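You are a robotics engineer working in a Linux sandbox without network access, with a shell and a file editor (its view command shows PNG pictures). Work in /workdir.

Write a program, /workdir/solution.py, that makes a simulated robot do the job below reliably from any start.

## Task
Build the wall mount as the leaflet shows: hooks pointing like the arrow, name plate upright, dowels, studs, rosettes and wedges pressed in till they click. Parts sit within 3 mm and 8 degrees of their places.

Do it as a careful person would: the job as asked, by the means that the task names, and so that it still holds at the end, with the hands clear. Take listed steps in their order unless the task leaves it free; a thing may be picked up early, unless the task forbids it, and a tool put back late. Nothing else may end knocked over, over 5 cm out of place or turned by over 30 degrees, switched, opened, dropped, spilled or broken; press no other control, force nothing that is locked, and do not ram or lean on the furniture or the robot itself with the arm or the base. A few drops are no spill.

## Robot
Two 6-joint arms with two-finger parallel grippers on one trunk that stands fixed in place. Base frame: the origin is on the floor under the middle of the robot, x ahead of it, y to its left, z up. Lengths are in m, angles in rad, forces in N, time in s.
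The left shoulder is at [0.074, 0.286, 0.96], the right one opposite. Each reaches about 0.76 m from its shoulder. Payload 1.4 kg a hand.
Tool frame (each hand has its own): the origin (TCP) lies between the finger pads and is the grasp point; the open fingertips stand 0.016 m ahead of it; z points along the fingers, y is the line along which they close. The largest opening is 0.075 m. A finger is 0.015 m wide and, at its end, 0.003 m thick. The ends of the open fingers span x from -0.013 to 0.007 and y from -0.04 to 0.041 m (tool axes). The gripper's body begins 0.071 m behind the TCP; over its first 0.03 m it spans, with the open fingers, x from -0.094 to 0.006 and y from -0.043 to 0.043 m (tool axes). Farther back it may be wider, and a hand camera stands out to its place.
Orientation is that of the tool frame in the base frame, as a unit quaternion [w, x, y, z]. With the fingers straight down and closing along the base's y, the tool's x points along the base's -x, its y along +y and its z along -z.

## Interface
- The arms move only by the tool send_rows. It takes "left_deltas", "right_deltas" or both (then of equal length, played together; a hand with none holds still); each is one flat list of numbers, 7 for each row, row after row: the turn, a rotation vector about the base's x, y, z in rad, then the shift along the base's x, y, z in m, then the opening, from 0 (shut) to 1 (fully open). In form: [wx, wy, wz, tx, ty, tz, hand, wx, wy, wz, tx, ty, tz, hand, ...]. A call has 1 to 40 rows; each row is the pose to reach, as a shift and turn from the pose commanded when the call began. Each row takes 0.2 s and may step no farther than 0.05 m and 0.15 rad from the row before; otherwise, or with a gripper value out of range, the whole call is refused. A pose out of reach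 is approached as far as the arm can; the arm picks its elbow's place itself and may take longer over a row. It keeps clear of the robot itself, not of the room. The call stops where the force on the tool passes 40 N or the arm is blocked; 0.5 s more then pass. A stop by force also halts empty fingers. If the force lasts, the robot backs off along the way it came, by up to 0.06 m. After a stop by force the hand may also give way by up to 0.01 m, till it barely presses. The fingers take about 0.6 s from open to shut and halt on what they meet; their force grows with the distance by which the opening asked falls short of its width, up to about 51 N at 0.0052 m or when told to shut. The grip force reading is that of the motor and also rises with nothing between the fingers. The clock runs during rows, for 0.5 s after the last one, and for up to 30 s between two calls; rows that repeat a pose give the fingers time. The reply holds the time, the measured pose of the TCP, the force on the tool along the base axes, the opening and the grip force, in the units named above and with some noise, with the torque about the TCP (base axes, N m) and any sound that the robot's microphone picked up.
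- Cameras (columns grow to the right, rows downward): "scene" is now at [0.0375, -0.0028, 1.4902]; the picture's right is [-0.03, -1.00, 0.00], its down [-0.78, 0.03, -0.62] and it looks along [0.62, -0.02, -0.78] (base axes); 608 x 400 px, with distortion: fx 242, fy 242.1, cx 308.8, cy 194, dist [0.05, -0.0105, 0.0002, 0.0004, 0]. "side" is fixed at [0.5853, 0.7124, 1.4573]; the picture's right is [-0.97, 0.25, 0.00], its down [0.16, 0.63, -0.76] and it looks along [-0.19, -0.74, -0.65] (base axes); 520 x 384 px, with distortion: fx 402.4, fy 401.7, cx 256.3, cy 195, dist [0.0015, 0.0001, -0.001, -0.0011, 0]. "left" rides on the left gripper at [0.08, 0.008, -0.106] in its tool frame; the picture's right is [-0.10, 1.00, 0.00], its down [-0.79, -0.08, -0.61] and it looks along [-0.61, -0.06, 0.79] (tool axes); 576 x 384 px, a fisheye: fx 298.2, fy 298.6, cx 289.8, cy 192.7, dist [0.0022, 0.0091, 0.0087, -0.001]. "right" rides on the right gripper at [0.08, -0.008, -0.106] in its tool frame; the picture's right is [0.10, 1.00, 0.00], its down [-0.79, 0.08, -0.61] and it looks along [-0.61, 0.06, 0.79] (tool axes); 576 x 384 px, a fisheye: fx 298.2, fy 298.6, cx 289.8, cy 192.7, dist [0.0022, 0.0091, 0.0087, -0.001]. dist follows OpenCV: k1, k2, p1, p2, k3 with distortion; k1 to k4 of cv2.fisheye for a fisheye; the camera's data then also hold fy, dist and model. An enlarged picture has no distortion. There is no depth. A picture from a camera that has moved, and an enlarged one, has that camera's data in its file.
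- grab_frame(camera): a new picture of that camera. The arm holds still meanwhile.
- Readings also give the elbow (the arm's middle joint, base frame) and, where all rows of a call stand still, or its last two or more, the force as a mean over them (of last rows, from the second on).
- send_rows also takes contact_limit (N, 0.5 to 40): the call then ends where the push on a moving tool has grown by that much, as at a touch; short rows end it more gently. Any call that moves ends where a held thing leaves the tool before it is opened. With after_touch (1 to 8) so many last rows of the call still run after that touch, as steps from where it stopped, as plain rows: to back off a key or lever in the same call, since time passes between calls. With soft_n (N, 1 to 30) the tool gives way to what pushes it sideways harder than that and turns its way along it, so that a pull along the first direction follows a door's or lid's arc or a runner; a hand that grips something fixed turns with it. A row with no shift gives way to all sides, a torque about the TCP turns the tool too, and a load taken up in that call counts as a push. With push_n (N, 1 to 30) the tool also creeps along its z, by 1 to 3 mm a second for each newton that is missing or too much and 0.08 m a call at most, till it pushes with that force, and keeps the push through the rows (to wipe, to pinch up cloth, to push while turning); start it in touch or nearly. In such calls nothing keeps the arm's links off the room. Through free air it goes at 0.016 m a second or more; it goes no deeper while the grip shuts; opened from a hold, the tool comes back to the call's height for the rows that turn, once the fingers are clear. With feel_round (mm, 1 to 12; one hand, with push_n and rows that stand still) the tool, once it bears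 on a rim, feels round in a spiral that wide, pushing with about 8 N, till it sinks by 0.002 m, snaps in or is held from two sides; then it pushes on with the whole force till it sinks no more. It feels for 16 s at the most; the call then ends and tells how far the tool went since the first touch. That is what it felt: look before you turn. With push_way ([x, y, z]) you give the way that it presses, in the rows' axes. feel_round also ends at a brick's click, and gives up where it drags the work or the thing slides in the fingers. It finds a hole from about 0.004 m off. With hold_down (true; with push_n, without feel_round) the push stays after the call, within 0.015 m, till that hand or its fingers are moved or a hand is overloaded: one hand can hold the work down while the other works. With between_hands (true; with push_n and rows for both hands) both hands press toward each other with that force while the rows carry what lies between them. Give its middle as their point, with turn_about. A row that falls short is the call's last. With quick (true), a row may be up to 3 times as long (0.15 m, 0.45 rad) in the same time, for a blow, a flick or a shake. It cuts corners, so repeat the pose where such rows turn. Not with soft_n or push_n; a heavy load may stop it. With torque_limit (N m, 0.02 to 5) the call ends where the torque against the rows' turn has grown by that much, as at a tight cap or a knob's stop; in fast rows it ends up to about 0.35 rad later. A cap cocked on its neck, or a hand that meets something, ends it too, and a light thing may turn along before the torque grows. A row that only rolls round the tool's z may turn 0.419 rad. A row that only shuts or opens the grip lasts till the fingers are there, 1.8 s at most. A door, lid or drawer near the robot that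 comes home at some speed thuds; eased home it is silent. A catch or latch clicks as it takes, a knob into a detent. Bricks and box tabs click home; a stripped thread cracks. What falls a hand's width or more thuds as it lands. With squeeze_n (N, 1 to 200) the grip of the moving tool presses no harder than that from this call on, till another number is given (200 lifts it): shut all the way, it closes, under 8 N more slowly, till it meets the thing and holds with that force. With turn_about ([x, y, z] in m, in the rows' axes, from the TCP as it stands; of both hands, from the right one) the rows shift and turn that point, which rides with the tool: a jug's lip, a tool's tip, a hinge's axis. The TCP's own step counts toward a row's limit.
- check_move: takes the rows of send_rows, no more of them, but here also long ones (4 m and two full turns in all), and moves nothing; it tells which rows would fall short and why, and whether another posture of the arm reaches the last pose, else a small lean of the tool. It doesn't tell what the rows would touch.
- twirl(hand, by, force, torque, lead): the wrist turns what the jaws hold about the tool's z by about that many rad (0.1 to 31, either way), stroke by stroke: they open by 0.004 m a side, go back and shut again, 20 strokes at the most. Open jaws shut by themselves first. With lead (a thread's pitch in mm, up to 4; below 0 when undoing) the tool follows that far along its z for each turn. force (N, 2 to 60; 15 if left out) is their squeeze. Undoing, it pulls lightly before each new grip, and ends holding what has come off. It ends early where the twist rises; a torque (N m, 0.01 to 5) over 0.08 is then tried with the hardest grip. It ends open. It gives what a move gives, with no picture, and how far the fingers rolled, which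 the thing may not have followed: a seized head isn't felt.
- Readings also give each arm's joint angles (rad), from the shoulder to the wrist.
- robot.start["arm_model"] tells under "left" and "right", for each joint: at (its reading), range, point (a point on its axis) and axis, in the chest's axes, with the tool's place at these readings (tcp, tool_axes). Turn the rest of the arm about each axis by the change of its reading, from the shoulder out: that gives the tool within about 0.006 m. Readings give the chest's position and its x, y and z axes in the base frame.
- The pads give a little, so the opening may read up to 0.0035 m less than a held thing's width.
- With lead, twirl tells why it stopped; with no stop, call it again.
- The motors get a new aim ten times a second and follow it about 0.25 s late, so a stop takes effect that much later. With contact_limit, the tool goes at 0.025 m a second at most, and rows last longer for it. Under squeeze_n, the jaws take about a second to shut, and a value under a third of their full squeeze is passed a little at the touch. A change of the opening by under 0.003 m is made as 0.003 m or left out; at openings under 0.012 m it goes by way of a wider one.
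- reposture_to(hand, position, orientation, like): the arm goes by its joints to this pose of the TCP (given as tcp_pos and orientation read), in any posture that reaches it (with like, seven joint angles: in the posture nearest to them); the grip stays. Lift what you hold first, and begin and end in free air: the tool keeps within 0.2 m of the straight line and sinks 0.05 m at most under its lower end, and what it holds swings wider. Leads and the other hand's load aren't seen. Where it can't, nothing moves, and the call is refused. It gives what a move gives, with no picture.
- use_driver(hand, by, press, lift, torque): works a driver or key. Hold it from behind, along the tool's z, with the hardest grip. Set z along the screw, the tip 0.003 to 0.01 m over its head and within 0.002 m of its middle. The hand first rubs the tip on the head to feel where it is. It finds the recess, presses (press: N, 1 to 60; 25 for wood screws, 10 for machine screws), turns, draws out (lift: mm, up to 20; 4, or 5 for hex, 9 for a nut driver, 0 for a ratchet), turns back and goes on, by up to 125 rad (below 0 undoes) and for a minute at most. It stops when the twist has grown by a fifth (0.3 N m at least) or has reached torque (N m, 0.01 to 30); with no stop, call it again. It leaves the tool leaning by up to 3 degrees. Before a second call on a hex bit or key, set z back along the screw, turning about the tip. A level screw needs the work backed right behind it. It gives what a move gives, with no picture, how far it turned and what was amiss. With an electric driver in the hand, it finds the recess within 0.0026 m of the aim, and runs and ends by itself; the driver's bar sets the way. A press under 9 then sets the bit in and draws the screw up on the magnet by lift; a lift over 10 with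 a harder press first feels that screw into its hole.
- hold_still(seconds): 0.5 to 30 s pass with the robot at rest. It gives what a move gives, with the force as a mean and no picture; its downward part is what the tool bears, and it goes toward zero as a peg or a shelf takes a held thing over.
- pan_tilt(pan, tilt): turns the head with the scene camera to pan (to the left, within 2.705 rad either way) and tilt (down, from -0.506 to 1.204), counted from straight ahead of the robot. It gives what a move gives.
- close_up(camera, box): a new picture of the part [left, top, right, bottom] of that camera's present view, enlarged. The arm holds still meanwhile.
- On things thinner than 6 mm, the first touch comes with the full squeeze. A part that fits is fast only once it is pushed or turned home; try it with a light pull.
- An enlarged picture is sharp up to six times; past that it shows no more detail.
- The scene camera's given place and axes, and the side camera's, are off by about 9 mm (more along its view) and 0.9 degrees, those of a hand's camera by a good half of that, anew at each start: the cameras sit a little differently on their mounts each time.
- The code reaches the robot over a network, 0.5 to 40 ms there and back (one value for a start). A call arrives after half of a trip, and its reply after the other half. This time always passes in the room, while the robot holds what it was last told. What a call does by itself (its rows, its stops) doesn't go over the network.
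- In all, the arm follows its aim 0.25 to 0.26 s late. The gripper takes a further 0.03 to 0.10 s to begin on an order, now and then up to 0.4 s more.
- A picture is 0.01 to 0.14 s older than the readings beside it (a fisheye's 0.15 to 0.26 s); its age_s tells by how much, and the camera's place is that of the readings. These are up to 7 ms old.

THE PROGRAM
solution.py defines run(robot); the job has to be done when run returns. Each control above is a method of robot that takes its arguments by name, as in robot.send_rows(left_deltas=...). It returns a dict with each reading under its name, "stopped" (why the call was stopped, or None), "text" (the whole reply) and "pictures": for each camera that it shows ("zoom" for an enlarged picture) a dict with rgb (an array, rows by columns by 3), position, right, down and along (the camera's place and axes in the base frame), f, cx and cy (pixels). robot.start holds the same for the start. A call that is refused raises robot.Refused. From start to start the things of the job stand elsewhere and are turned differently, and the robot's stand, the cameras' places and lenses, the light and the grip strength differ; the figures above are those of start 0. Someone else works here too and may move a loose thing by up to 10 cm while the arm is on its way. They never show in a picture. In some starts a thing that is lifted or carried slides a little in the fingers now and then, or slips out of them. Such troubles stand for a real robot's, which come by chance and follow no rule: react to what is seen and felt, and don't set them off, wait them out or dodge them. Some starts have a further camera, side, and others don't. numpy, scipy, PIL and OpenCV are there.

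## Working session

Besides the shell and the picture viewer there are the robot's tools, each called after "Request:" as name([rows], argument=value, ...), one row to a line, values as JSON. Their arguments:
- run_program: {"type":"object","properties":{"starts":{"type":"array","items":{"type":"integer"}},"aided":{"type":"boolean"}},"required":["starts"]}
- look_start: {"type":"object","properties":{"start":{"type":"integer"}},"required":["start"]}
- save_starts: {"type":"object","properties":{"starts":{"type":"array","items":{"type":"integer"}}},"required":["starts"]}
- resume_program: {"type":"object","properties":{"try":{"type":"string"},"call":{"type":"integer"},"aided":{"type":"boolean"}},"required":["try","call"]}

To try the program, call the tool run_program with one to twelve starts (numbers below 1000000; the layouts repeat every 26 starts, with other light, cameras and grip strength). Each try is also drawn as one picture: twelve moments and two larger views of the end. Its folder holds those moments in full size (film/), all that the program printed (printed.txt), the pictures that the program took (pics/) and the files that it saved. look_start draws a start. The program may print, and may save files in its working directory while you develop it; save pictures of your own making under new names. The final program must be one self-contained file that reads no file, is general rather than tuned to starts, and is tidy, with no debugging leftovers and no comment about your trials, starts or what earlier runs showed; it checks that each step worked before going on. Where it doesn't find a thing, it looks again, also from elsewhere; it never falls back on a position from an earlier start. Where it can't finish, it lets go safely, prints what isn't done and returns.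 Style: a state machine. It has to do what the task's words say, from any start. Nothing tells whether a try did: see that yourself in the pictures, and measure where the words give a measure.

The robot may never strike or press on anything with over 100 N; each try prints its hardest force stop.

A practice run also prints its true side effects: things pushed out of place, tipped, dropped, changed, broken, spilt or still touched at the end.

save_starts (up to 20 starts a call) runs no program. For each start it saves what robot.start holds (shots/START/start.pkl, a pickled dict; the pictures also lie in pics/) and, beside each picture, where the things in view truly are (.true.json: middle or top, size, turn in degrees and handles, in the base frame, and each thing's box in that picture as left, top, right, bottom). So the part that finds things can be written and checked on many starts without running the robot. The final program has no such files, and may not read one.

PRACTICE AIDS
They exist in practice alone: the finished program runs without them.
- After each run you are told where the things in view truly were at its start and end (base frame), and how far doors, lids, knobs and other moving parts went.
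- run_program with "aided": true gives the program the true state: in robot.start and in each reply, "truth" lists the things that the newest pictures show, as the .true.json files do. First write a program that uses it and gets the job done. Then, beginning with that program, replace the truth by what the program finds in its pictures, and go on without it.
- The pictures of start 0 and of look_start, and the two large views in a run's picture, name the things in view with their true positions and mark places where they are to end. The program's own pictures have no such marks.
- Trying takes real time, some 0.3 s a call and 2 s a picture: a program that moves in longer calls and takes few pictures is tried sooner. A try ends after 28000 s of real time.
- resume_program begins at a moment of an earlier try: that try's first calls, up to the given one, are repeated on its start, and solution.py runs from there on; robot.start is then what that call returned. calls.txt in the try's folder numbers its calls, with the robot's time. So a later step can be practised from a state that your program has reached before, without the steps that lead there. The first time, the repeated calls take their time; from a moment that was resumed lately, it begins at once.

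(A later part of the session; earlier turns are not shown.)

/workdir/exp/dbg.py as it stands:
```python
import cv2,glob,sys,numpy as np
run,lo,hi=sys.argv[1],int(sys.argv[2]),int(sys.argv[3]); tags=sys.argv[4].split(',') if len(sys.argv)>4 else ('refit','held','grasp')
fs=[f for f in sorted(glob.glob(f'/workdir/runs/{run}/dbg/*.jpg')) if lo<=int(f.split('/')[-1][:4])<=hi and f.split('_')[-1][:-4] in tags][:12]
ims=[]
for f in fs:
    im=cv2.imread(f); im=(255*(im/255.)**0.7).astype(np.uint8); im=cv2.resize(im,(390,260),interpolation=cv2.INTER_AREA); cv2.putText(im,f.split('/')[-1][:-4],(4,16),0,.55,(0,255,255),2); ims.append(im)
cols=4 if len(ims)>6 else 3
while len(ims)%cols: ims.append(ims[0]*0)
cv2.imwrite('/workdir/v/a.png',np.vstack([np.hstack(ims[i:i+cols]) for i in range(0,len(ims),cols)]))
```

Request:
run_program(starts=[51,47,46,31,48,35,38,138])

```text
start 51: the program ran to its end; ended at 1313 s after 825 calls; force stops 0; side effects: none; picture: runs/035_start51/film.png
truly, at the start (base frame, m): walnut batten middle [0.518, 0.193, 0.758], turned -90.0 degrees; pine hook middle [0.521, 0.417, 0.749], turned 123.0 degrees; pine hook middle [0.368, 0.358, 0.786], turned 45.0 degrees; walnut batten middle [0.518, -0.297, 0.758], turned -90.0 degrees; pine hook middle [0.468, 0.36, 0.786], turned -78.0 degrees; pine hook middle [0.494, 0.265, 0.786], turned 65.0 degrees; name plate middle [0.347, -0.033, 0.755], turned -3.0 degrees; maple dowel middle [0.339, -0.101, 0.768], turned -160.0 degrees; maple dowel middle [0.525, -0.461, 0.768], turned 39.0 degrees; maple dowel middle [0.362, -0.333, 0.768], turned -74.0 degrees; maple dowel middle [0.671, -0.385, 0.757], turned -3.0 degrees; red wedge middle [0.393, -0.43, 0.769], turned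 -90.0 degrees; red wedge middle [0.463, -0.43, 0.769], turned -90.0 degrees; red wedge middle [0.533, -0.43, 0.769], turned -90.0 degrees; red wedge middle [0.603, -0.43, 0.769], turned -90.0 degrees; brass stud middle [0.344, 0.276, 0.766], turned -57.0 degrees
truly, at the end (base frame, m): walnut batten middle [0.538, 0.024, 0.777], turned -90.0 degrees; pine hook middle [0.509, -0.127, 0.805], turned -90.0 degrees; pine hook middle [0.509, 0.024, 0.805], turned -90.0 degrees; walnut batten middle [0.538, -0.127, 0.777], turned -90.0 degrees; pine hook middle [0.591, -0.128, 0.805], turned -90.0 degrees; pine hook middle [0.591, 0.024, 0.805], turned -90.0 degrees; name plate middle [0.538, -0.052, 0.774], turned -90.0 degrees; maple dowel middle [0.617, 0.023, 0.774], turned -69.0 degrees; maple dowel middle [0.617, -0.127, 0.774], turned 39.0 degrees; maple dowel middle [0.459, -0.127, 0.774], turned -89.0 degrees; maple dowel middle [0.459, 0.023, 0.774], turned 12.0 degrees; red wedge middle [0.485, 0.023, 0.788], turned -90.0 degrees; red wedge middle [0.485, -0.127, 0.788], turned -90.0 degrees; red wedge middle [0.567, 0.023, 0.788], turned -88.0 degrees; red wedge middle [0.567, -0.127, 0.788], turned -90.0 degrees; brass stud middle [0.538, -0.021, 0.775], turned -42.0 degrees
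Done. said 1 calls 824 2008 s

start 47: the program ran to its end; ended at 1607 s after 988 calls; force stops 0; side effects: none; picture: runs/035_start47/film.png
truly, at the start (base frame, m): walnut batten middle [0.568, 0.343, 0.758], turned -90.0 degrees; pine hook middle [0.423, 0.461, 0.786], turned -126.0 degrees; pine hook middle [0.421, 0.398, 0.786], turned 103.0 degrees; walnut batten middle [0.395, -0.307, 0.758], turned -7.0 degrees; pine hook middle [0.509, 0.469, 0.786], turned 101.0 degrees; pine hook middle [0.457, 0.572, 0.749], turned -145.0 degrees; name plate middle [0.43, 0.098, 0.755], turned -90.0 degrees; maple dowel middle [0.407, 0.022, 0.768], turned 54.0 degrees; maple dowel middle [0.593, -0.341, 0.746], turned 0.0 degrees; maple dowel middle [0.553, -0.173, 0.768], turned -21.0 degrees; maple dowel middle [0.734, -0.209, 0.757], turned 65.0 degrees; red wedge middle [0.443, -0.28, 0.769], turned -90.0 degrees; red wedge middle [0.513, -0.28, 0.769], turned -90.0 degrees; red wedge middle [0.583, -0.28, 0.769], turned -90.0 degrees; red wedge middle [0.653, -0.28, 0.769], turned -90.0 degrees; brass stud middle [0.526, 0.41, 0.766], turned -133.0 degrees
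truly, at the end (base frame, m): walnut batten middle [0.589, 0.173, 0.777], turned -90.0 degrees; pine hook middle [0.642, 0.173, 0.805], turned -90.0 degrees; pine hook middle [0.642, 0.022, 0.805], turned -90.0 degrees; walnut batten middle [0.589, 0.023, 0.777], turned -90.0 degrees; pine hook middle [0.56, 0.174, 0.805], turned -90.0 degrees; pine hook middle [0.56, 0.022, 0.805], turned -90.0 degrees; name plate middle [0.589, 0.098, 0.774], turned -89.0 degrees; maple dowel middle [0.668, 0.173, 0.774], turned 84.0 degrees; maple dowel middle [0.51, 0.023, 0.774], turned -125.0 degrees; maple dowel middle [0.668, 0.023, 0.774], turned -5.0 degrees; maple dowel middle [0.51, 0.173, 0.774], turned 94.0 degrees; red wedge middle [0.536, 0.023, 0.788], turned -90.0 degrees; red wedge middle [0.536, 0.173, 0.788], turned -90.0 degrees; red wedge middle [0.618, 0.173, 0.788], turned -90.0 degrees; red wedge middle [0.618, 0.023, 0.788], turned -90.0 degrees; brass stud middle [0.589, 0.067, 0.775], turned -142.0 degrees
Done. said 1 calls 987 2397 s

start 46: the program ran to its end; ended at 1695 s after 1071 calls; force stops 0; side effects: none; picture: runs/035_start46/film.png
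truly, at the start (base frame, m): walnut batten middle [0.568, 0.193, 0.758], turned -90.0 degrees; pine hook middle [0.416, 0.208, 0.786], turned -101.0 degrees; pine hook middle [0.652, 0.428, 0.749], turned 121.0 degrees; walnut batten middle [0.472, -0.308, 0.758], turned 86.0 degrees; pine hook middle [0.439, 0.385, 0.753], turned 87.0 degrees; pine hook middle [0.555, 0.31, 0.786], turned 64.0 degrees; name plate middle [0.43, -0.052, 0.755], turned -90.0 degrees; maple dowel middle [0.435, -0.47, 0.768], turned 36.0 degrees; maple dowel middle [0.464, -0.255, 0.768], turned 126.0 degrees; maple dowel middle [0.659, -0.464, 0.768], turned 145.0 degrees; maple dowel middle [0.721, -0.166, 0.757], turned 7.0 degrees; red wedge middle [0.443, -0.43, 0.769], turned -90.0 degrees; red wedge middle [0.513, -0.43, 0.769], turned -90.0 degrees; red wedge middle [0.583, -0.43, 0.769], turned -90.0 degrees; red wedge middle [0.653, -0.43, 0.769], turned -90.0 degrees; brass stud middle [0.483, 0.235, 0.766], turned -158.0 degrees
truly, at the end (base frame, m): walnut batten middle [0.589, 0.023, 0.777], turned -90.0 degrees; pine hook middle [0.641, 0.023, 0.805], turned -90.0 degrees; pine hook middle [0.559, 0.023, 0.805], turned -90.0 degrees; walnut batten middle [0.589, -0.127, 0.777], turned 90.0 degrees; pine hook middle [0.642, -0.127, 0.805], turned -90.0 degrees; pine hook middle [0.56, -0.127, 0.805], turned -90.0 degrees; name plate middle [0.589, -0.052, 0.774], turned -89.0 degrees; maple dowel middle [0.51, -0.127, 0.774], turned -54.0 degrees; maple dowel middle [0.668, 0.023, 0.774], turned 140.0 degrees; maple dowel middle [0.51, 0.023, 0.774], turned -9.0 degrees; red wedge middle [0.535, 0.023, 0.788], turned -90.0 degrees; red wedge middle [0.536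, -0.127, 0.788], turned -90.0 degrees; red wedge middle [0.617, 0.023, 0.788], turned -90.0 degrees; red wedge middle [0.618, -0.127, 0.788], turned -90.0 degrees; brass stud middle [0.589, -0.021, 0.775], turned 128.0 degrees; walnut rosette middle [0.588, 0.083, 0.772], turned -78.0 degrees
Done. said 2 calls 1070 2543 s

start 31: the program ran to its end; ended at 1693 s after 1076 calls; force stops 0; side effects: none; picture: runs/035_start31/film.png
truly, at the start (base frame, m): walnut batten middle [0.568, 0.343, 0.758], turned -90.0 degrees; pine hook middle [0.405, 0.428, 0.786], turned 159.0 degrees; pine hook middle [0.546, 0.432, 0.786], turned 50.0 degrees; walnut batten middle [0.517, -0.145, 0.758], turned 84.0 degrees; pine hook middle [0.41, 0.152, 0.786], turned -83.0 degrees; pine hook middle [0.672, 0.513, 0.786], turned 104.0 degrees; name plate middle [0.423, 0.343, 0.755], turned -67.0 degrees; maple dowel middle [0.39, -0.28, 0.768], turned 132.0 degrees; maple dowel middle [0.537, -0.304, 0.768], turned -96.0 degrees; maple dowel middle [0.589, -0.33, 0.757], turned -33.0 degrees; maple dowel middle [0.688, -0.185, 0.768], turned 57.0 degrees; red wedge middle [0.443, -0.28, 0.769], turned -90.0 degrees; red wedge middle [0.513, -0.28, 0.769], turned -90.0 degrees; red wedge middle [0.583, -0.28, 0.769], turned -90.0 degrees; red wedge middle [0.653, -0.28, 0.769], turned -90.0 degrees; brass stud middle [0.406, 0.485, 0.766], turned 58.0 degrees
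truly, at the end (base frame, m): walnut batten middle [0.589, 0.173, 0.777], turned -90.0 degrees; pine hook middle [0.642, 0.022, 0.805], turned -90.0 degrees; pine hook middle [0.56, 0.174, 0.805], turned -90.0 degrees; walnut batten middle [0.589, 0.023, 0.777], turned 90.0 degrees; pine hook middle [0.642, 0.173, 0.805], turned -90.0 degrees; pine hook middle [0.56, 0.023, 0.805], turned -90.0 degrees; name plate middle [0.589, 0.098, 0.774], turned -90.0 degrees; maple dowel middle [0.668, 0.173, 0.774], turned -141.0 degrees; maple dowel middle [0.51, 0.023, 0.774], turned -140.0 degrees; maple dowel middle [0.51, 0.173, 0.774], turned 11.0 degrees; maple dowel middle [0.668, 0.023, 0.774], turned 103.0 degrees; red wedge middle [0.536, 0.023, 0.788], turned -90.0 degrees; red wedge middle [0.536, 0.173, 0.788], turned 90.0 degrees; red wedge middle [0.618, 0.173, 0.788], turned -90.0 degrees; red wedge middle [0.618, 0.023, 0.788], turned -90.0 degrees; brass stud middle [0.589, 0.129, 0.775], turned 41.0 degrees
Done. said 1 calls 1075 2536 s

start 48: the program ran to its end; ended at 1672 s after 923 calls; force stops 0; side effects: none; picture: runs/035_start48/film.png
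truly, at the start (base frame, m): walnut batten middle [0.518, 0.243, 0.758], turned -90.0 degrees; pine hook middle [0.366, 0.366, 0.786], turned 138.0 degrees; pine hook middle [0.461, 0.343, 0.786], turned 97.0 degrees; walnut batten middle [0.518, -0.247, 0.758], turned -90.0 degrees; pine hook middle [0.653, 0.381, 0.786], turned -16.0 degrees; pine hook middle [0.516, 0.348, 0.786], turned 81.0 degrees; name plate middle [0.355, -0.033, 0.755], turned -106.0 degrees; maple dowel middle [0.405, -0.238, 0.768], turned 16.0 degrees; maple dowel middle [0.369, -0.358, 0.768], turned 43.0 degrees; maple dowel middle [0.343, -0.266, 0.768], turned -26.0 degrees; maple dowel middle [0.669, -0.235, 0.757], turned -32.0 degrees; red wedge middle [0.393, -0.38, 0.769], turned -90.0 degrees; red wedge middle [0.463, -0.38, 0.769], turned -90.0 degrees; red wedge middle [0.533, -0.38, 0.769], turned -90.0 degrees; red wedge middle [0.603, -0.38, 0.769], turned -90.0 degrees; brass stud middle [0.401, 0.258, 0.766], turned -106.0 degrees
truly, at the end (base frame, m): walnut batten middle [0.538, 0.073, 0.777], turned -90.0 degrees; pine hook middle [0.591, -0.077, 0.805], turned -90.0 degrees; pine hook middle [0.509, 0.073, 0.805], turned -90.0 degrees; walnut batten middle [0.538, -0.077, 0.777], turned -90.0 degrees; pine hook middle [0.509, -0.077, 0.805], turned -90.0 degrees; pine hook middle [0.591, 0.074, 0.805], turned -90.0 degrees; name plate middle [0.538, -0.002, 0.774], turned -90.0 degrees; maple dowel middle [0.617, 0.073, 0.774], turned 16.0 degrees; maple dowel middle [0.459, -0.077, 0.774], turned 73.0 degrees; maple dowel middle [0.617, -0.077, 0.774], turned 65.0 degrees; maple dowel middle [0.459, 0.073, 0.774], turned -47.0 degrees; red wedge middle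 [0.485, 0.073, 0.788], turned -90.0 degrees; red wedge middle [0.485, -0.077, 0.788], turned -90.0 degrees; red wedge middle [0.567, 0.073, 0.788], turned 90.0 degrees; red wedge middle [0.567, -0.077, 0.788], turned -90.0 degrees; brass stud middle [0.538, 0.029, 0.775], turned 75.0 degrees
Done. said 9 calls 922 2504 s

start 35: the program ran to its end; ended at 1420 s after 886 calls; force stops 0; side effects: none; picture: runs/035_start35/film.png
truly, at the start (base frame, m): walnut batten middle [0.568, 0.293, 0.758], turned -90.0 degrees; pine hook middle [0.553, 0.396, 0.786], turned 64.0 degrees; pine hook middle [0.611, 0.363, 0.786], turned -90.0 degrees; walnut batten middle [0.568, -0.197, 0.758], turned -90.0 degrees; pine hook middle [0.525, 0.517, 0.749], turned -126.0 degrees; pine hook middle [0.637, 0.468, 0.786], turned -14.0 degrees; name plate middle [0.4, 0.046, 0.755], turned -29.0 degrees; maple dowel middle [0.379, -0.248, 0.757], turned 108.0 degrees; maple dowel middle [0.411, -0.336, 0.768], turned 122.0 degrees; maple dowel middle [0.617, -0.298, 0.768], turned 53.0 degrees; maple dowel middle [0.719, -0.184, 0.757], turned -162.0 degrees; red wedge middle [0.443, -0.33, 0.769], turned -90.0 degrees; red wedge middle [0.513, -0.33, 0.769], turned -90.0 degrees; red wedge middle [0.583, -0.33, 0.769], turned -90.0 degrees; red wedge middle [0.653, -0.33, 0.769], turned -90.0 degrees; brass stud middle [0.449, 0.325, 0.766], turned 53.0 degrees
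truly, at the end (base frame, m): walnut batten middle [0.589, 0.122, 0.777], turned -90.0 degrees; pine hook middle [0.56, 0.122, 0.805], turned -90.0 degrees; pine hook middle [0.642, 0.122, 0.805], turned -90.0 degrees; walnut batten middle [0.589, -0.027, 0.777], turned -90.0 degrees; pine hook middle [0.56, -0.027, 0.805], turned -91.0 degrees; pine hook middle [0.641, -0.027, 0.805], turned -90.0 degrees; name plate middle [0.588, 0.047, 0.774], turned -91.0 degrees; maple dowel middle [0.667, 0.123, 0.774], turned 153.0 degrees; maple dowel middle [0.509, -0.027, 0.774], turned 107.0 degrees; maple dowel middle [0.667, -0.027, 0.774], turned 67.0 degrees; maple dowel middle [0.509, 0.123, 0.774], turned -159.0 degrees; red wedge middle [0.535, -0.027, 0.788], turned -91.0 degrees; red wedge middle [0.535, 0.123, 0.788], turned -90.0 degrees; red wedge middle [0.617, 0.123, 0.788], turned -90.0 degrees; red wedge middle [0.617, -0.027, 0.788], turned -90.0 degrees; brass stud middle [0.588, 0.079, 0.775], turned 52.0 degrees
Done. said 1 calls 885 2150 s

start 38: the program ran to its end; ended at 1428 s after 913 calls; force stops 0; side effects: none; picture: runs/035_start38/film.png
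truly, at the start (base frame, m): walnut batten middle [0.515, 0.152, 0.758], turned -82.0 degrees; pine hook middle [0.431, 0.278, 0.786], turned 5.0 degrees; pine hook middle [0.547, 0.281, 0.786], turned 126.0 degrees; walnut batten middle [0.568, -0.347, 0.758], turned -90.0 degrees; pine hook middle [0.663, 0.26, 0.786], turned 15.0 degrees; pine hook middle [0.688, 0.314, 0.786], turned -122.0 degrees; name plate middle [0.4, -0.123, 0.755], turned -98.0 degrees; maple dowel middle [0.649, -0.532, 0.757], turned -37.0 degrees; maple dowel middle [0.472, -0.193, 0.768], turned 129.0 degrees; maple dowel middle [0.392, -0.424, 0.768], turned -141.0 degrees; maple dowel middle [0.697, -0.33, 0.768], turned 179.0 degrees; red wedge middle [0.443, -0.48, 0.769], turned -90.0 degrees; red wedge middle [0.513, -0.48, 0.769], turned -90.0 degrees; red wedge middle [0.583, -0.48, 0.769], turned -90.0 degrees; red wedge middle [0.653, -0.48, 0.769], turned -90.0 degrees; brass stud middle [0.418, 0.011, 0.766], turned 132.0 degrees
truly, at the end (base frame, m): walnut batten middle [0.589, -0.027, 0.777], turned -90.0 degrees; pine hook middle [0.641, -0.178, 0.805], turned -90.0 degrees; pine hook middle [0.559, -0.177, 0.805], turned -90.0 degrees; walnut batten middle [0.588, -0.177, 0.777], turned -90.0 degrees; pine hook middle [0.56, -0.027, 0.805], turned -90.0 degrees; pine hook middle [0.642, -0.027, 0.805], turned -89.0 degrees; name plate middle [0.589, -0.102, 0.774], turned -90.0 degrees; maple dowel middle [0.51, -0.026, 0.774], turned -9.0 degrees; maple dowel middle [0.668, -0.027, 0.774], turned -141.0 degrees; maple dowel middle [0.667, -0.177, 0.774], turned -37.0 degrees; maple dowel middle [0.509, -0.176, 0.774], turned 119.0 degrees; red wedge middle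 [0.536, -0.027, 0.788], turned -90.0 degrees; red wedge middle [0.535, -0.177, 0.788], turned -90.0 degrees; red wedge middle [0.617, -0.177, 0.788], turned -90.0 degrees; red wedge middle [0.618, -0.027, 0.788], turned -89.0 degrees; brass stud middle [0.589, -0.071, 0.775], turned 12.0 degrees
Done. said 0 calls 912 2205 s

start 138: the program ran to its end; ended at 1402 s after 877 calls; force stops 0; side effects: none; picture: runs/035_start138/film.png
truly, at the start (base frame, m): walnut batten middle [0.568, 0.343, 0.758], turned -90.0 degrees; pine hook middle [0.66, 0.486, 0.786], turned 25.0 degrees; pine hook middle [0.443, 0.311, 0.786], turned 3.0 degrees; walnut batten middle [0.568, -0.147, 0.758], turned -90.0 degrees; pine hook middle [0.547, 0.457, 0.786], turned 1.0 degrees; pine hook middle [0.399, 0.479, 0.786], turned -94.0 degrees; name plate middle [0.421, 0.13, 0.755], turned -176.0 degrees; maple dowel middle [0.457, -0.239, 0.768], turned 160.0 degrees; maple dowel middle [0.434, -0.315, 0.768], turned -129.0 degrees; maple dowel middle [0.683, -0.301, 0.768], turned 71.0 degrees; maple dowel middle [0.692, -0.147, 0.768], turned 174.0 degrees; red wedge middle [0.443, -0.28, 0.769], turned -90.0 degrees; red wedge middle [0.513, -0.28, 0.769], turned -90.0 degrees; red wedge middle [0.583, -0.28, 0.769], turned -90.0 degrees; red wedge middle [0.653, -0.28, 0.769], turned -90.0 degrees; brass stud middle [0.402, -0.012, 0.766], turned -6.0 degrees
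truly, at the end (base frame, m): walnut batten middle [0.588, 0.173, 0.777], turned -90.0 degrees; pine hook middle [0.56, 0.022, 0.805], turned -90.0 degrees; pine hook middle [0.641, 0.173, 0.805], turned -89.0 degrees; walnut batten middle [0.589, 0.022, 0.777], turned -90.0 degrees; pine hook middle [0.559, 0.173, 0.805], turned -90.0 degrees; pine hook middle [0.641, 0.022, 0.805], turned -90.0 degrees; name plate middle [0.589, 0.098, 0.774], turned -90.0 degrees; maple dowel middle [0.667, 0.173, 0.774], turned -141.0 degrees; maple dowel middle [0.668, 0.023, 0.774], turned -113.0 degrees; maple dowel middle [0.509, 0.172, 0.774], turned 103.0 degrees; maple dowel middle [0.51, 0.022, 0.774], turned 147.0 degrees; red wedge middle [0.535, 0.022, 0.788], turned -90.0 degrees; red wedge middle [0.535, 0.172, 0.788], turned -93.0 degrees; red wedge middle [0.617, 0.173, 0.788], turned -89.0 degrees; red wedge middle [0.617, 0.023, 0.788], turned -90.0 degrees; brass stud middle [0.588, 0.128, 0.775], turned -21.0 degrees
Done. said 0 calls 876 2200 s
```

```bash
cd /workdir; for r in runs/035_*; do echo "$r snaps $(grep -c 'heard: snap' $r/log.txt) pops $(grep -c 'heard: pop' $r/log.txt) blocked $(grep -c BLOCKED $r/log.txt)"; grep -n -E "SAY|CRASH|thud" $r/log.txt | cut -c1-170; done; grep "final" runs/035_start46/log.txt
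```

```text
runs/035_start138 snaps 12 pops 0 blocked 3
2180:SAY Done.
runs/035_start31 snaps 12 pops 0 blocked 4
140:SAY approach: the dowel has moved
2687:SAY Done.
runs/035_start35 snaps 12 pops 0 blocked 2
559:SAY The batten is not where it was taken to be.
2221:SAY Done.
runs/035_start38 snaps 12 pops 0 blocked 6
2295:SAY Done.
runs/035_start46 snaps 12 pops 0 blocked 8
626:SAY The batten is not where it was taken to be.
1911:SAY push: the hook stops short
2687:SAY Done.
runs/035_start47 snaps 12 pops 0 blocked 3
439:SAY No hand can take the dowel as it lies.
2444:SAY Done.
runs/035_start48 snaps 12 pops 0 blocked 0
364:SAY The dowel is not where it was taken to be.
391:SAY The dowel is not where it was taken to be.
429:SAY The dowel is not where it was taken to be.
467:SAY No hand can take the dowel as it lies.
511:SAY No hand can take the dowel as it lies.
558:SAY The dowel is not where it was taken to be.
621:SAY approach: the dowel has moved
679:SAY grasp: the fingers did not shut on the dowel as planned
734:SAY No hand can take the dowel as it lies.
2373:SAY Done.
runs/035_start51 snaps 12 pops 0 blocked 0
502:SAY approach: the batten has moved
2041:SAY Done.
   final dowel [-0.1 -0.2 -0.6 | 0.2 0.8 0.0] 0.691
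   final batten [-1.7 0.3 3.4 | -5.0 0.4 -0.0] 0.798
   final plate [0.5 -0.4 -0.1 | -0.3 0.3 0.3] 0.836
   final stud [-0.5 0.2 1.0 | 0.4 0.4 0.0] 0.809
   final rosette [-1.0 -0.2 1.7 | 0.1 -0.5 -0.0] 0.847
   final hook [0.8 -0.1 0.4 | -0.3 -0.8 -0.1] 0.725
   final hook [0.3 0.2 0.5 | -0.1 -0.2 0.0] 0.724
   final wedge [0.0 -0.2 0.4 | -0.0 0.4 0.1] 0.848
   final dowel [0.2 -0.3 -0.6 | -0.2 0.6 0.0] 0.741
   final batten [0.2 -0.3 0.9 | -0.2 0.1 -0.1] 0.727
   final plate [0.4 -0.3 0.0 | 0.1 0.2 0.6] 0.751
   final stud [-0.5 -0.4 1.2 | -0.3 0.5 -0.0] 0.793
   final rosette [-0.4 0.2 1.7 | -0.1 -0.3 -0.0] 0.839
   final hook [0.6 0.4 1.0 | 0.1 -0.4 -0.2] 0.759
   final hook [0.3 0.5 0.4 | -0.0 1.0 -0.2] 0.823
   final wedge [0.9 -0.2 0.2 | -0.2 -0.2 -0.3] 0.838
```

View /workdir/runs/035_start46/film.png

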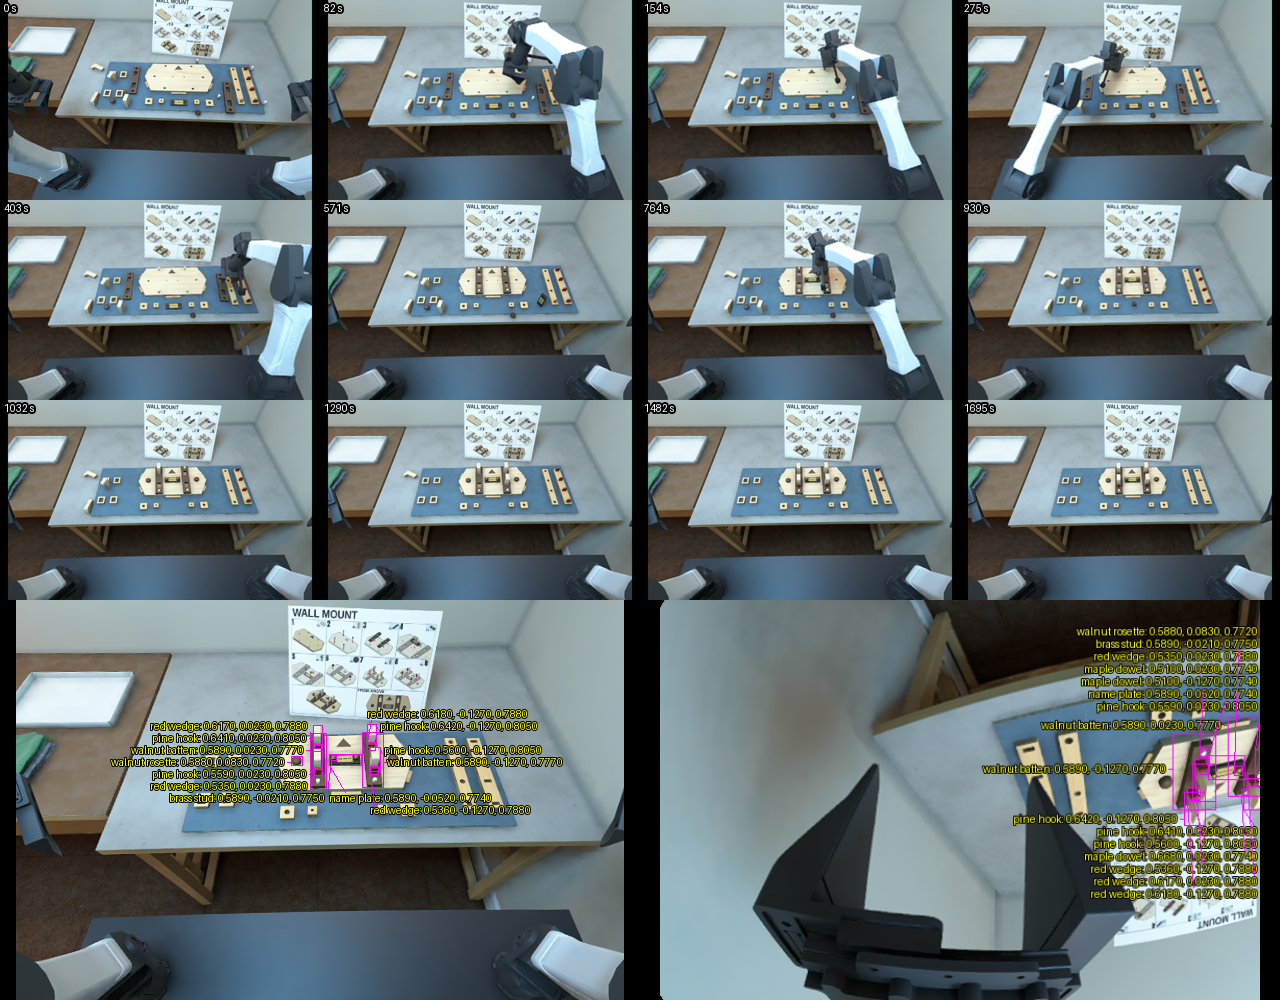

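```bash
cd /workdir; sed -n 335,800p runs/035_start48/log.txt | grep -v -E "^     lag|close_up|grab_frame|^look|^tray at|^    (dowel|rosette|stud|hook|wedge) \[" | cut -c1-190 | head -170
```

```text
held [0.0 -0.1 -0.0 | 0.2 0.1 0.0] 0.82 0.96 still at [-78.9 -75.2  11.8] axis [ 0.  -0.1]
== PUSH dowel 417 s, cpu 71, 456 MB
  #136 t249 right 15 {'contact_limit': 31} at [-78.8 -75.7  38.2] F [-1.2, -0.6, -1.3] gap 10.5/55 heard: snap
== RELEASE dowel 426 s, cpu 72, 456 MB
  #137 t252 right 7  at [-79.  -78.4  62.8] F [-0.2, -1.0, -0.1] gap 25.7/0
placed dowel clicked
== SURVEY dowel 428 s, cpu 72, 456 MB
  #138 t257 right 23  at [-336.6 -418.7  286.2] F [0.5, -0.8, 0.7] gap 25.7/0
== PLAN None 437 s, cpu 74, 457 MB
route dowel 6.668 [(0, [-91.0, 455.0, -5.0], 0.0), (0, [-79.0, 75.0, 6.0], 1.0)]
plan left 6.668 width 34.0 ('+5/-67', 2.5, array([-73.7, 164.2,  21. ])) ('+5/30', 4.5, array([-91.5, 455.3,  -5. ])) grip [-12.235   3.58   17.   ]
== APPROACH dowel 441 s, cpu 78, 457 MB
  #144 t268 left 22  at [-62.3 175.5 103.5] F [-0.5, -0.1, 0.5] gap 39.4/0
refit dowel [0.3 3.2 -0.0 | 0.0 -0.0 0.9] 0.39 at [-73.4 167.4  20.9]
SAY The dowel is not where it was taken to be.
confirm hook [-76.732 345.2    35.028] None False
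confirm stud [-136.833  260.09    15.001] None False
confirm hook [-21.577 350.276  35.023] None False
confirm hook [-171.956  368.253   35.044] None False
confirm hook [115.628 383.033  35.022] None False
confirm plate [-182.83   -30.895    4.574] None False
confirm stud [-124.828  -88.017   15.003] None False
confirm rosette [-114.028 -156.203   13.938] None False
confirm batten [ -20.107 -244.818    7.308] None False
confirm rosette [-185.177 -318.119   13.055] None False
confirm wedge [ -74.908 -378.184   18.   ] None False
confirm wedge [-144.992 -378.176   18.   ] None False
confirm wedge [  -4.864 -378.206   18.   ] None False
confirm wedge [  65.113 -378.177   18.   ] None False
found dowel 0.55 [-88.3 140.2  34.3] [ 0.03 -0.73  0.68] -86.902
== PLAN dowel 456 s, cpu 85, 457 MB
route dowel 1.389 [(0, [-79.0, 75.0, 6.0], 1.0)]
plan left 1.389 width 12.0 ('-12/-87', 7.0, array([-88.9, 152.6,  22.7])) ('+35/-105', 7.0, array([-79.,  75.,   6.])) grip [-3.605  0.    35.021]
== APPROACH dowel 458 s, cpu 86, 457 MB
  #147 t280 left 11  at [-88.5 123.6 125.1] F [-1.5, 0.9, 0.1] gap 26.5/0
refit dowel [0.3 -2.0 0.2 | -0.5 0.6 1.1] 0.338 at [-88.6 150.6  22.9]
SAY The dowel is not where it was taken to be.
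confirm stud [-136.833  260.09    15.001] None False
confirm batten [-20.061 244.994   7.29 ] None False
confirm hook [-76.732 345.2    35.028] None False
confirm hook [-21.577 350.276  35.023] None False
confirm hook [-171.956  368.253   35.044] None False
confirm plate [-182.83   -30.895    4.574] None False
confirm hook [115.628 383.033  35.022] None False
confirm stud [-124.828  -88.017   15.003] None False
confirm rosette [-114.028 -156.203   13.938] None False
confirm batten [ -20.107 -244.818    7.308] None False
confirm rosette [-185.177 -318.119   13.055] None False
confirm wedge [ -74.908 -378.184   18.   ] None False
confirm wedge [-144.992 -378.176   18.   ] None False
confirm wedge [  -4.864 -378.206   18.   ] None False
confirm wedge [  65.113 -378.177   18.   ] None False
== SURVEY dowel 473 s, cpu 93, 457 MB
  #150 t291 left 22  at [-341.7  437.2  290.2] F [0.3, 0.5, -0.3] gap 26.5/0
found dowel 0.575 [-60.9 170.9  25.1] [0.3  0.17 0.94] 24.953
== PLAN None 488 s, cpu 98, 457 MB
== EXAMINE dowel 488 s, cpu 98, 457 MB
examine left +0/75 [-57.011 185.419 100.101]
  #156 t301 left 21  at [-56.4 184.6 100. ] F [-0.8, 1.4, -0.8] gap 74.9/0
== CHECK dowel 493 s, cpu 98, 457 MB
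refit dowel [1.4 1.4 -1.2 | -11.6 -9.8 -6.6] 0.238 at [-64.7 169.4   8. ]
SAY The dowel is not where it was taken to be.
confirm plate [-182.83   -30.895    4.574] None False
confirm stud [-124.828  -88.017   15.003] None False
confirm hook [-76.732 345.2    35.028] None False
confirm hook [-21.577 350.276  35.023] None False
confirm hook [-171.956  368.253   35.044] None False
confirm rosette [-114.028 -156.203   13.938] None False
confirm hook [115.628 383.033  35.022] None False
confirm batten [ -20.107 -244.818    7.308] None False
confirm rosette [-185.177 -318.119   13.055] None False
confirm wedge [ -74.908 -378.184   18.   ] None False
confirm wedge [-144.992 -378.176   18.   ] None False
confirm wedge [  -4.864 -378.206   18.   ] None False
confirm wedge [  65.113 -378.177   18.   ] None False
== SURVEY dowel 507 s, cpu 105, 457 MB
  #159 t313 left 20  at [-342.4  437.1  289.2] F [0.4, -0.1, 1.1] gap 74.9/0
found dowel 0.553 [-105.9  -22.2   13.4] [ 0.02  1.   -0.03] -94.067
== PLAN None 523 s, cpu 110, 468 MB
== EXAMINE dowel 523 s, cpu 110, 468 MB
examine right +0/-60 [-98.433 -35.142  88.404]
  #165 t323 right 24  at [-98.8 -35.5  90. ] F [-0.9, -0.3, 0.0] gap 74.9/0
== CHECK dowel 528 s, cpu 110, 468 MB
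refit dowel [5.4 2.9 0.4 | -1.1 0.0 0.6] 0.451 at [-100.9  -36.2   14.3]
== PLAN dowel 536 s, cpu 115, 468 MB
== SHOVE dowel 536 s, cpu 115, 468 MB
SAY No hand can take the dowel as it lies.
shove left +11/-89 [-101.361  -46.273   28.934] [ 0. 19.  0.] 0 from [-100.719  -19.266   13.494]
  #168 t336 right 23  at [-337.7 -418.5  285.9] F [1.1, -0.3, 1.1] gap 74.9/0
  #169 t343 left 29  at [-102.7  -46.7   64.5] F [-1.3, 0.8, -0.8] gap 0.0/39
  #171 t347 left 12 {'contact_limit': 15} at [-102.1  -46.2   39.2] F [-1.3, 0.3, 1.2] gap 0.0/39
miss [-1.8 -0.8 0.6 | 0.0 0.2 0.1]
  #173 t350 left 11 {'contact_limit': 15} at [-100.4  -45.    38.3] F [0.3, -1.3, 0.4] gap 0.0/39
miss [-0.4 0.3 -0.3 | 0.1 -0.0 0.0]
  #175 t355 left 17 {'contact_limit': 14} at [-99.7 -25.6  27.4] F [1.4, -1.0, 0.9] gap 0.0/39
  #176 t356 left 5  at [-100.1  -29.    56.1] F [0.4, 0.4, -0.3] gap 0.0/39
== SURVEY dowel 564 s, cpu 119, 468 MB
  #177 t363 left 28  at [-343.3  436.8  290.5] F [0.3, 0.5, 1.5] gap 0.0/40
confirm dowel [-100.719   -4.266   13.494] 0.338 False
== PLAN None 578 s, cpu 123, 474 MB
== EXAMINE dowel 578 s, cpu 123, 474 MB
examine right +0/-60 [-93.219 -17.257  88.494]
  #183 t372 right 25  at [-93.2 -16.5  88.4] F [0.1, -0.7, 0.1] gap 74.9/0
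== CHECK dowel 583 s, cpu 123, 474 MB
refit dowel [0.2 -0.5 0.0 | -0.1 0.0 0.0] 0.475 at [-100.7  -21.7   14.3]
== PLAN dowel 591 s, cpu 128, 474 MB
== SHOVE dowel 591 s, cpu 128, 474 MB
SAY No hand can take the dowel as it lies.
shove right +16/136 [-101.567   -1.96    36.616] [-32.336  13.394   0.   ] 6 from [-100.545   -4.74    13.51 ]
  #186 t386 right 32  at [-100.8   -2.4   64.3] F [-0.3, 0.4, 0.9] gap 0.0/43
  #188 t390 right 12 {'contact_limit': 15} at [-102.7   -2.    40.3] F [0.1, -0.1, 0.2] gap 0.0/43
miss [-1.6 1.9 1.5 | 0.3 -0.0 0.0]
  #190 t394 right 11 {'contact_limit': 15} at [-101.8   -3.3   37.9] F [-1.1, -0.2, 0.2] gap 0.0/42
miss [-0.9 0.8 -1.1 | -0.1 0.2 0.3]
  #192 t397 right 11 {'contact_limit': 15} at [-100.9   -3.3   39.1] F [-2.3, -2.2, -0.4] gap 0.0/42
miss [-0.1 0.1 0.7 | -0.1 0.1 0.3]
  #194 t402 right 19 {'contact_limit': 20} at [-132.6    9.1   35.6] F [1.2, 1.2, -0.3] gap 0.0/43
  #195 t404 right 6  at [-127.6    7.1   64.6] F [-0.3, -0.2, 0.2] gap 0.0/42
== SURVEY dowel 621 s, cpu 133, 474 MB
  #196 t410 right 27  at [-336.8 -418.1  286.3] F [0.2, -0.6, -1.1] gap 0.0/42
confirm dowel [-129.185    7.123   13.51 ] -0.92 False
found dowel 0.619 [-57.5 171.1  25.5] [-0.  0.  1.] 0.041
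== PLAN None 633 s, cpu 138, 474 MB
== EXAMINE dowel 633 s, cpu 138, 474 MB
examine left +30/-30 [-93.93  192.095 128.278]
  #202 t420 left 19  at [-96.1 191.8 129.8] F [-0.5, -0.3, 1.0] gap 74.9/0
== CHECK dowel 638 s, cpu 138, 474 MB
refit dowel [-2.7 7.0 -0.4 | -4.1 0.1 0.0] 0.177 at [-60.3 178.    8.1]
SAY The dowel is not where it was taken to be.
confirm stud [-136.833  260.09    15.001] None False
confirm hook [-171.956  368.253   35.044] None False
confirm hook [-76.732 345.2    35.028] None False
confirm hook [-21.577 350.276  35.023] None False
confirm plate [-182.83   -30.895    4.574] None False
confirm hook [115.628 383.033  35.022] None False
confirm stud [-124.828  -88.017   15.003] None False
confirm rosette [-114.028 -156.203   13.938] None False
confirm batten [ -20.107 -244.818    7.308] None False
confirm rosette [-185.177 -318.119   13.055] None False
confirm wedge [-144.992 -378.176   18.   ] None False
confirm wedge [ -74.908 -378.184   18.   ] None False
confirm wedge [  -4.864 -378.206   18.   ] None False
confirm wedge [  65.113 -378.177   18.   ] None False
== SURVEY dowel 649 s, cpu 144, 474 MB
  #205 t430 left 18  at [-342.5  436.2  290.5] F [0.5, -0.9, -0.9] gap 74.9/0
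found dowel 0.628 [-61.9 169.2  28.8] [0.63 0.27 0.72] 24.934
== PLAN None 661 s, cpu 149, 474 MB
== EXAMINE dowel 661 s, cpu 149, 474 MB
examine left +0/-120 [-69.369 156.236 103.767]
  #211 t441 left 26  at [-70.4 154.7 104.7] F [-0.4, -0.4, 0.3] gap 74.9/0
== CHECK dowel 666 s, cpu 149, 474 MB
refit dowel [10.9 5.3 -1.3 | -2.8 -5.6 4.3] 0.42 at [-61.8 169.8  15.1]
== PLAN dowel 676 s, cpu 154, 474 MB
route dowel 1.402 [(0, [-79.0, 75.0, 6.0], 1.0)]
plan left 1.402 width 12.0 ('-0/33', 7.0, array([-61.8, 169.8,  15.1])) ('+40/-90', 7.0, array([-79.,  75.,   6.])) grip [-5.354  0.    34.825]
== APPROACH dowel 677 s, cpu 155, 474 MB
  #214 t453 left 27  at [-45.9 180.6 120.1] F [-1.0, -0.2, 0.4] gap 25.7/0
refit dowel [1.9 1.4 -1.1 | -3.3 3.2 -10.0] 0.366 at [-59.9 171.2  14.1]
== PLAN dowel 692 s, cpu 160, 474 MB
route dowel 1.528 [(0, [-79.0, 75.0, 6.0], 1.0)]
plan left 1.528 width 12.0 ('-4/25', 7.0, array([-59.9, 171.2,  14.1])) ('+40/-90', 7.0, array([-79.,  75.,   6.])) grip [-5.354  0.    34.825]
== APPROACH dowel 694 s, cpu 161, 474 MB
  #217 t462 left 9  at [-53.5 184.6 117.7] F [-2.9, -0.2, 0.7] gap 25.7/0
refit dowel [-0.8 -0.8 -0.7 | -0.6 -3.4 3.1] 0.406 at [-60.7 170.4  13.3]
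  #220 t470 left 8 {'contact_limit': 20} at [-46.  182.1  66.6] F [1.8, -0.5, -0.3] gap 25.7/0
refit dowel [-7.7 -3.0 1.7 | -12.6 6.8 -9.0] 0.418 at [-68.4 167.4  15.1]
SAY approach: the dowel has moved
== RECOVER dowel 721 s, cpu 171, 474 MB
== SURVEY dowel 721 s, cpu 171, 474 MB
  #223 t480 left 22  at [-340.9  437.1  289.7] F [1.0, 0.8, 0.2] gap 25.7/0
```

```bash
cd /workdir; python3 exp/dbg.py 035_start48 140 250; sed -n 640,800p runs/035_start48/log.txt | grep -E "^==|SAY|refit|found|^plan|shove|held" | cut -c1-170
```

```text
refit dowel [-2.6 -0.2 9.5 | -12.5 10.4 -7.4] 0.486 at [-71.  167.1  24.6]
== PLAN dowel 754 s, cpu 179, 474 MB
plan left 3.342 width 12.0 ('-4/24', 7.0, array([-71. , 167.1,  24.6])) ('+65/-0', 7.0, array([-79.,  75.,   6.])) grip [-9.85   0.    31.455]
== APPROACH dowel 758 s, cpu 184, 474 MB
refit dowel [-0.2 -0.0 -1.8 | -7.9 -2.7 -2.4] 0.469 at [-71.2 167.1  22.8]
== PLAN dowel 773 s, cpu 189, 474 MB
plan left 3.381 width 12.0 ('-5/25', 7.0, array([-71.2, 167.1,  22.8])) ('+65/-0', 7.0, array([-79.,  75.,   6.])) grip [-9.85  -0.    31.455]
== APPROACH dowel 779 s, cpu 192, 474 MB
refit dowel [0.2 0.1 1.1 | -0.6 2.0 -0.3] 0.509 at [-71.  167.3  23.9]
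refit dowel [0.5 -0.4 -2.6 | 0.1 -0.2 0.1] 0.555 at [-70.5 166.9  21.3]
== GRASP dowel 801 s, cpu 199, 474 MB
SAY grasp: the fingers did not shut on the dowel as planned
== RECOVER dowel 807 s, cpu 199, 474 MB
== SURVEY dowel 807 s, cpu 199, 474 MB
== PLAN None 817 s, cpu 203, 474 MB
== EXAMINE dowel 817 s, cpu 203, 474 MB
== CHECK dowel 822 s, cpu 203, 474 MB
refit dowel [-2.9 0.2 -0.2 | -0.7 0.2 2.5] 0.514 at [-73.4 167.1  21.1]
== PLAN dowel 831 s, cpu 208, 474 MB
plan left 4.114 width 12.0 ('-7/27', 7.0, array([-73.4, 167.1,  21.1])) ('+65/-0', 7.0, array([-79.,  75.,   6.])) grip [-9.85  -0.    31.455]
== APPROACH dowel 845 s, cpu 218, 474 MB
refit dowel [4.5 -1.0 -9.8 | -2.8 5.7 -4.0] 0.641 at [-68.9 166.1  11.2]
== PLAN dowel 861 s, cpu 222, 474 MB
plan left 16.135 width 34.0 ('+46/-67', 2.0, array([-68.9, 166.1,  11.2])) ('+45/-90', 7.0, array([-173., -218.,   12.])) grip [  7.071 -10.607  17.   ]
== APPROACH dowel 867 s, cpu 227, 474 MB
refit dowel [2.7 10.8 -2.4 | -9.8 5.1 0.2] 0.445 at [-66.2 177.    8.8]
== PLAN dowel 881 s, cpu 233, 474 MB
plan left 6.09 width 12.0 ('+8/25', 2.5, array([-66.2, 177. ,  11.2])) ('+5/120', 4.5, array([-91.5, 455.3,  -5. ])) grip [-12.757   0.     25.397]
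== APPROACH dowel 887 s, cpu 238, 474 MB
refit dowel [-4.8 -11.6 0.7 | -0.1 1.7 -1.5] 0.523 at [-71.  165.4  11.9]
== PLAN dowel 904 s, cpu 243, 474 MB
== SHOVE dowel 904 s, cpu 243, 474 MB
SAY No hand can take the dowel as it lies.
shove left +15/90 [-33.083 183.396  27.908] [-59.128 -24.492   0.   ] 0 from [-55.365 172.044  12.377]
== SURVEY dowel 923 s, cpu 246, 474 MB
found dowel 0.57 [ 131.3 -233.2    6. ] [-0. -0.  1.] -0.023
== PLAN None 933 s, cpu 250, 479 MB
== EXAMINE dowel 933 s, cpu 250, 479 MB
== CHECK dowel 937 s, cpu 250, 479 MB
refit dowel [0.1 0.2 0.3 | -0.2 -0.0 0.0] 0.799 at [ 131.4 -232.9  -10.7]
== PLAN dowel 942 s, cpu 251, 479 MB
plan right 1.582 width 12.0 ('+35/15', 7.0, array([ 131.4, -232.9,  -10.7])) ('+35/-0', 7.0, array([-79.,  75.,   6.])) grip [-3.605  0.    35.021]
== APPROACH dowel 944 s, cpu 252, 479 MB
refit dowel [-0.4 -0.6 0.1 | -0.1 0.2 0.0] 0.771 at [ 131.  -233.5  -10.6]
refit dowel [-0.3 0.2 0.3 | 0.0 -0.1 0.0] 0.791 at [ 130.7 -233.3  -10.3]
== GRASP dowel 955 s, cpu 253, 479 MB
```

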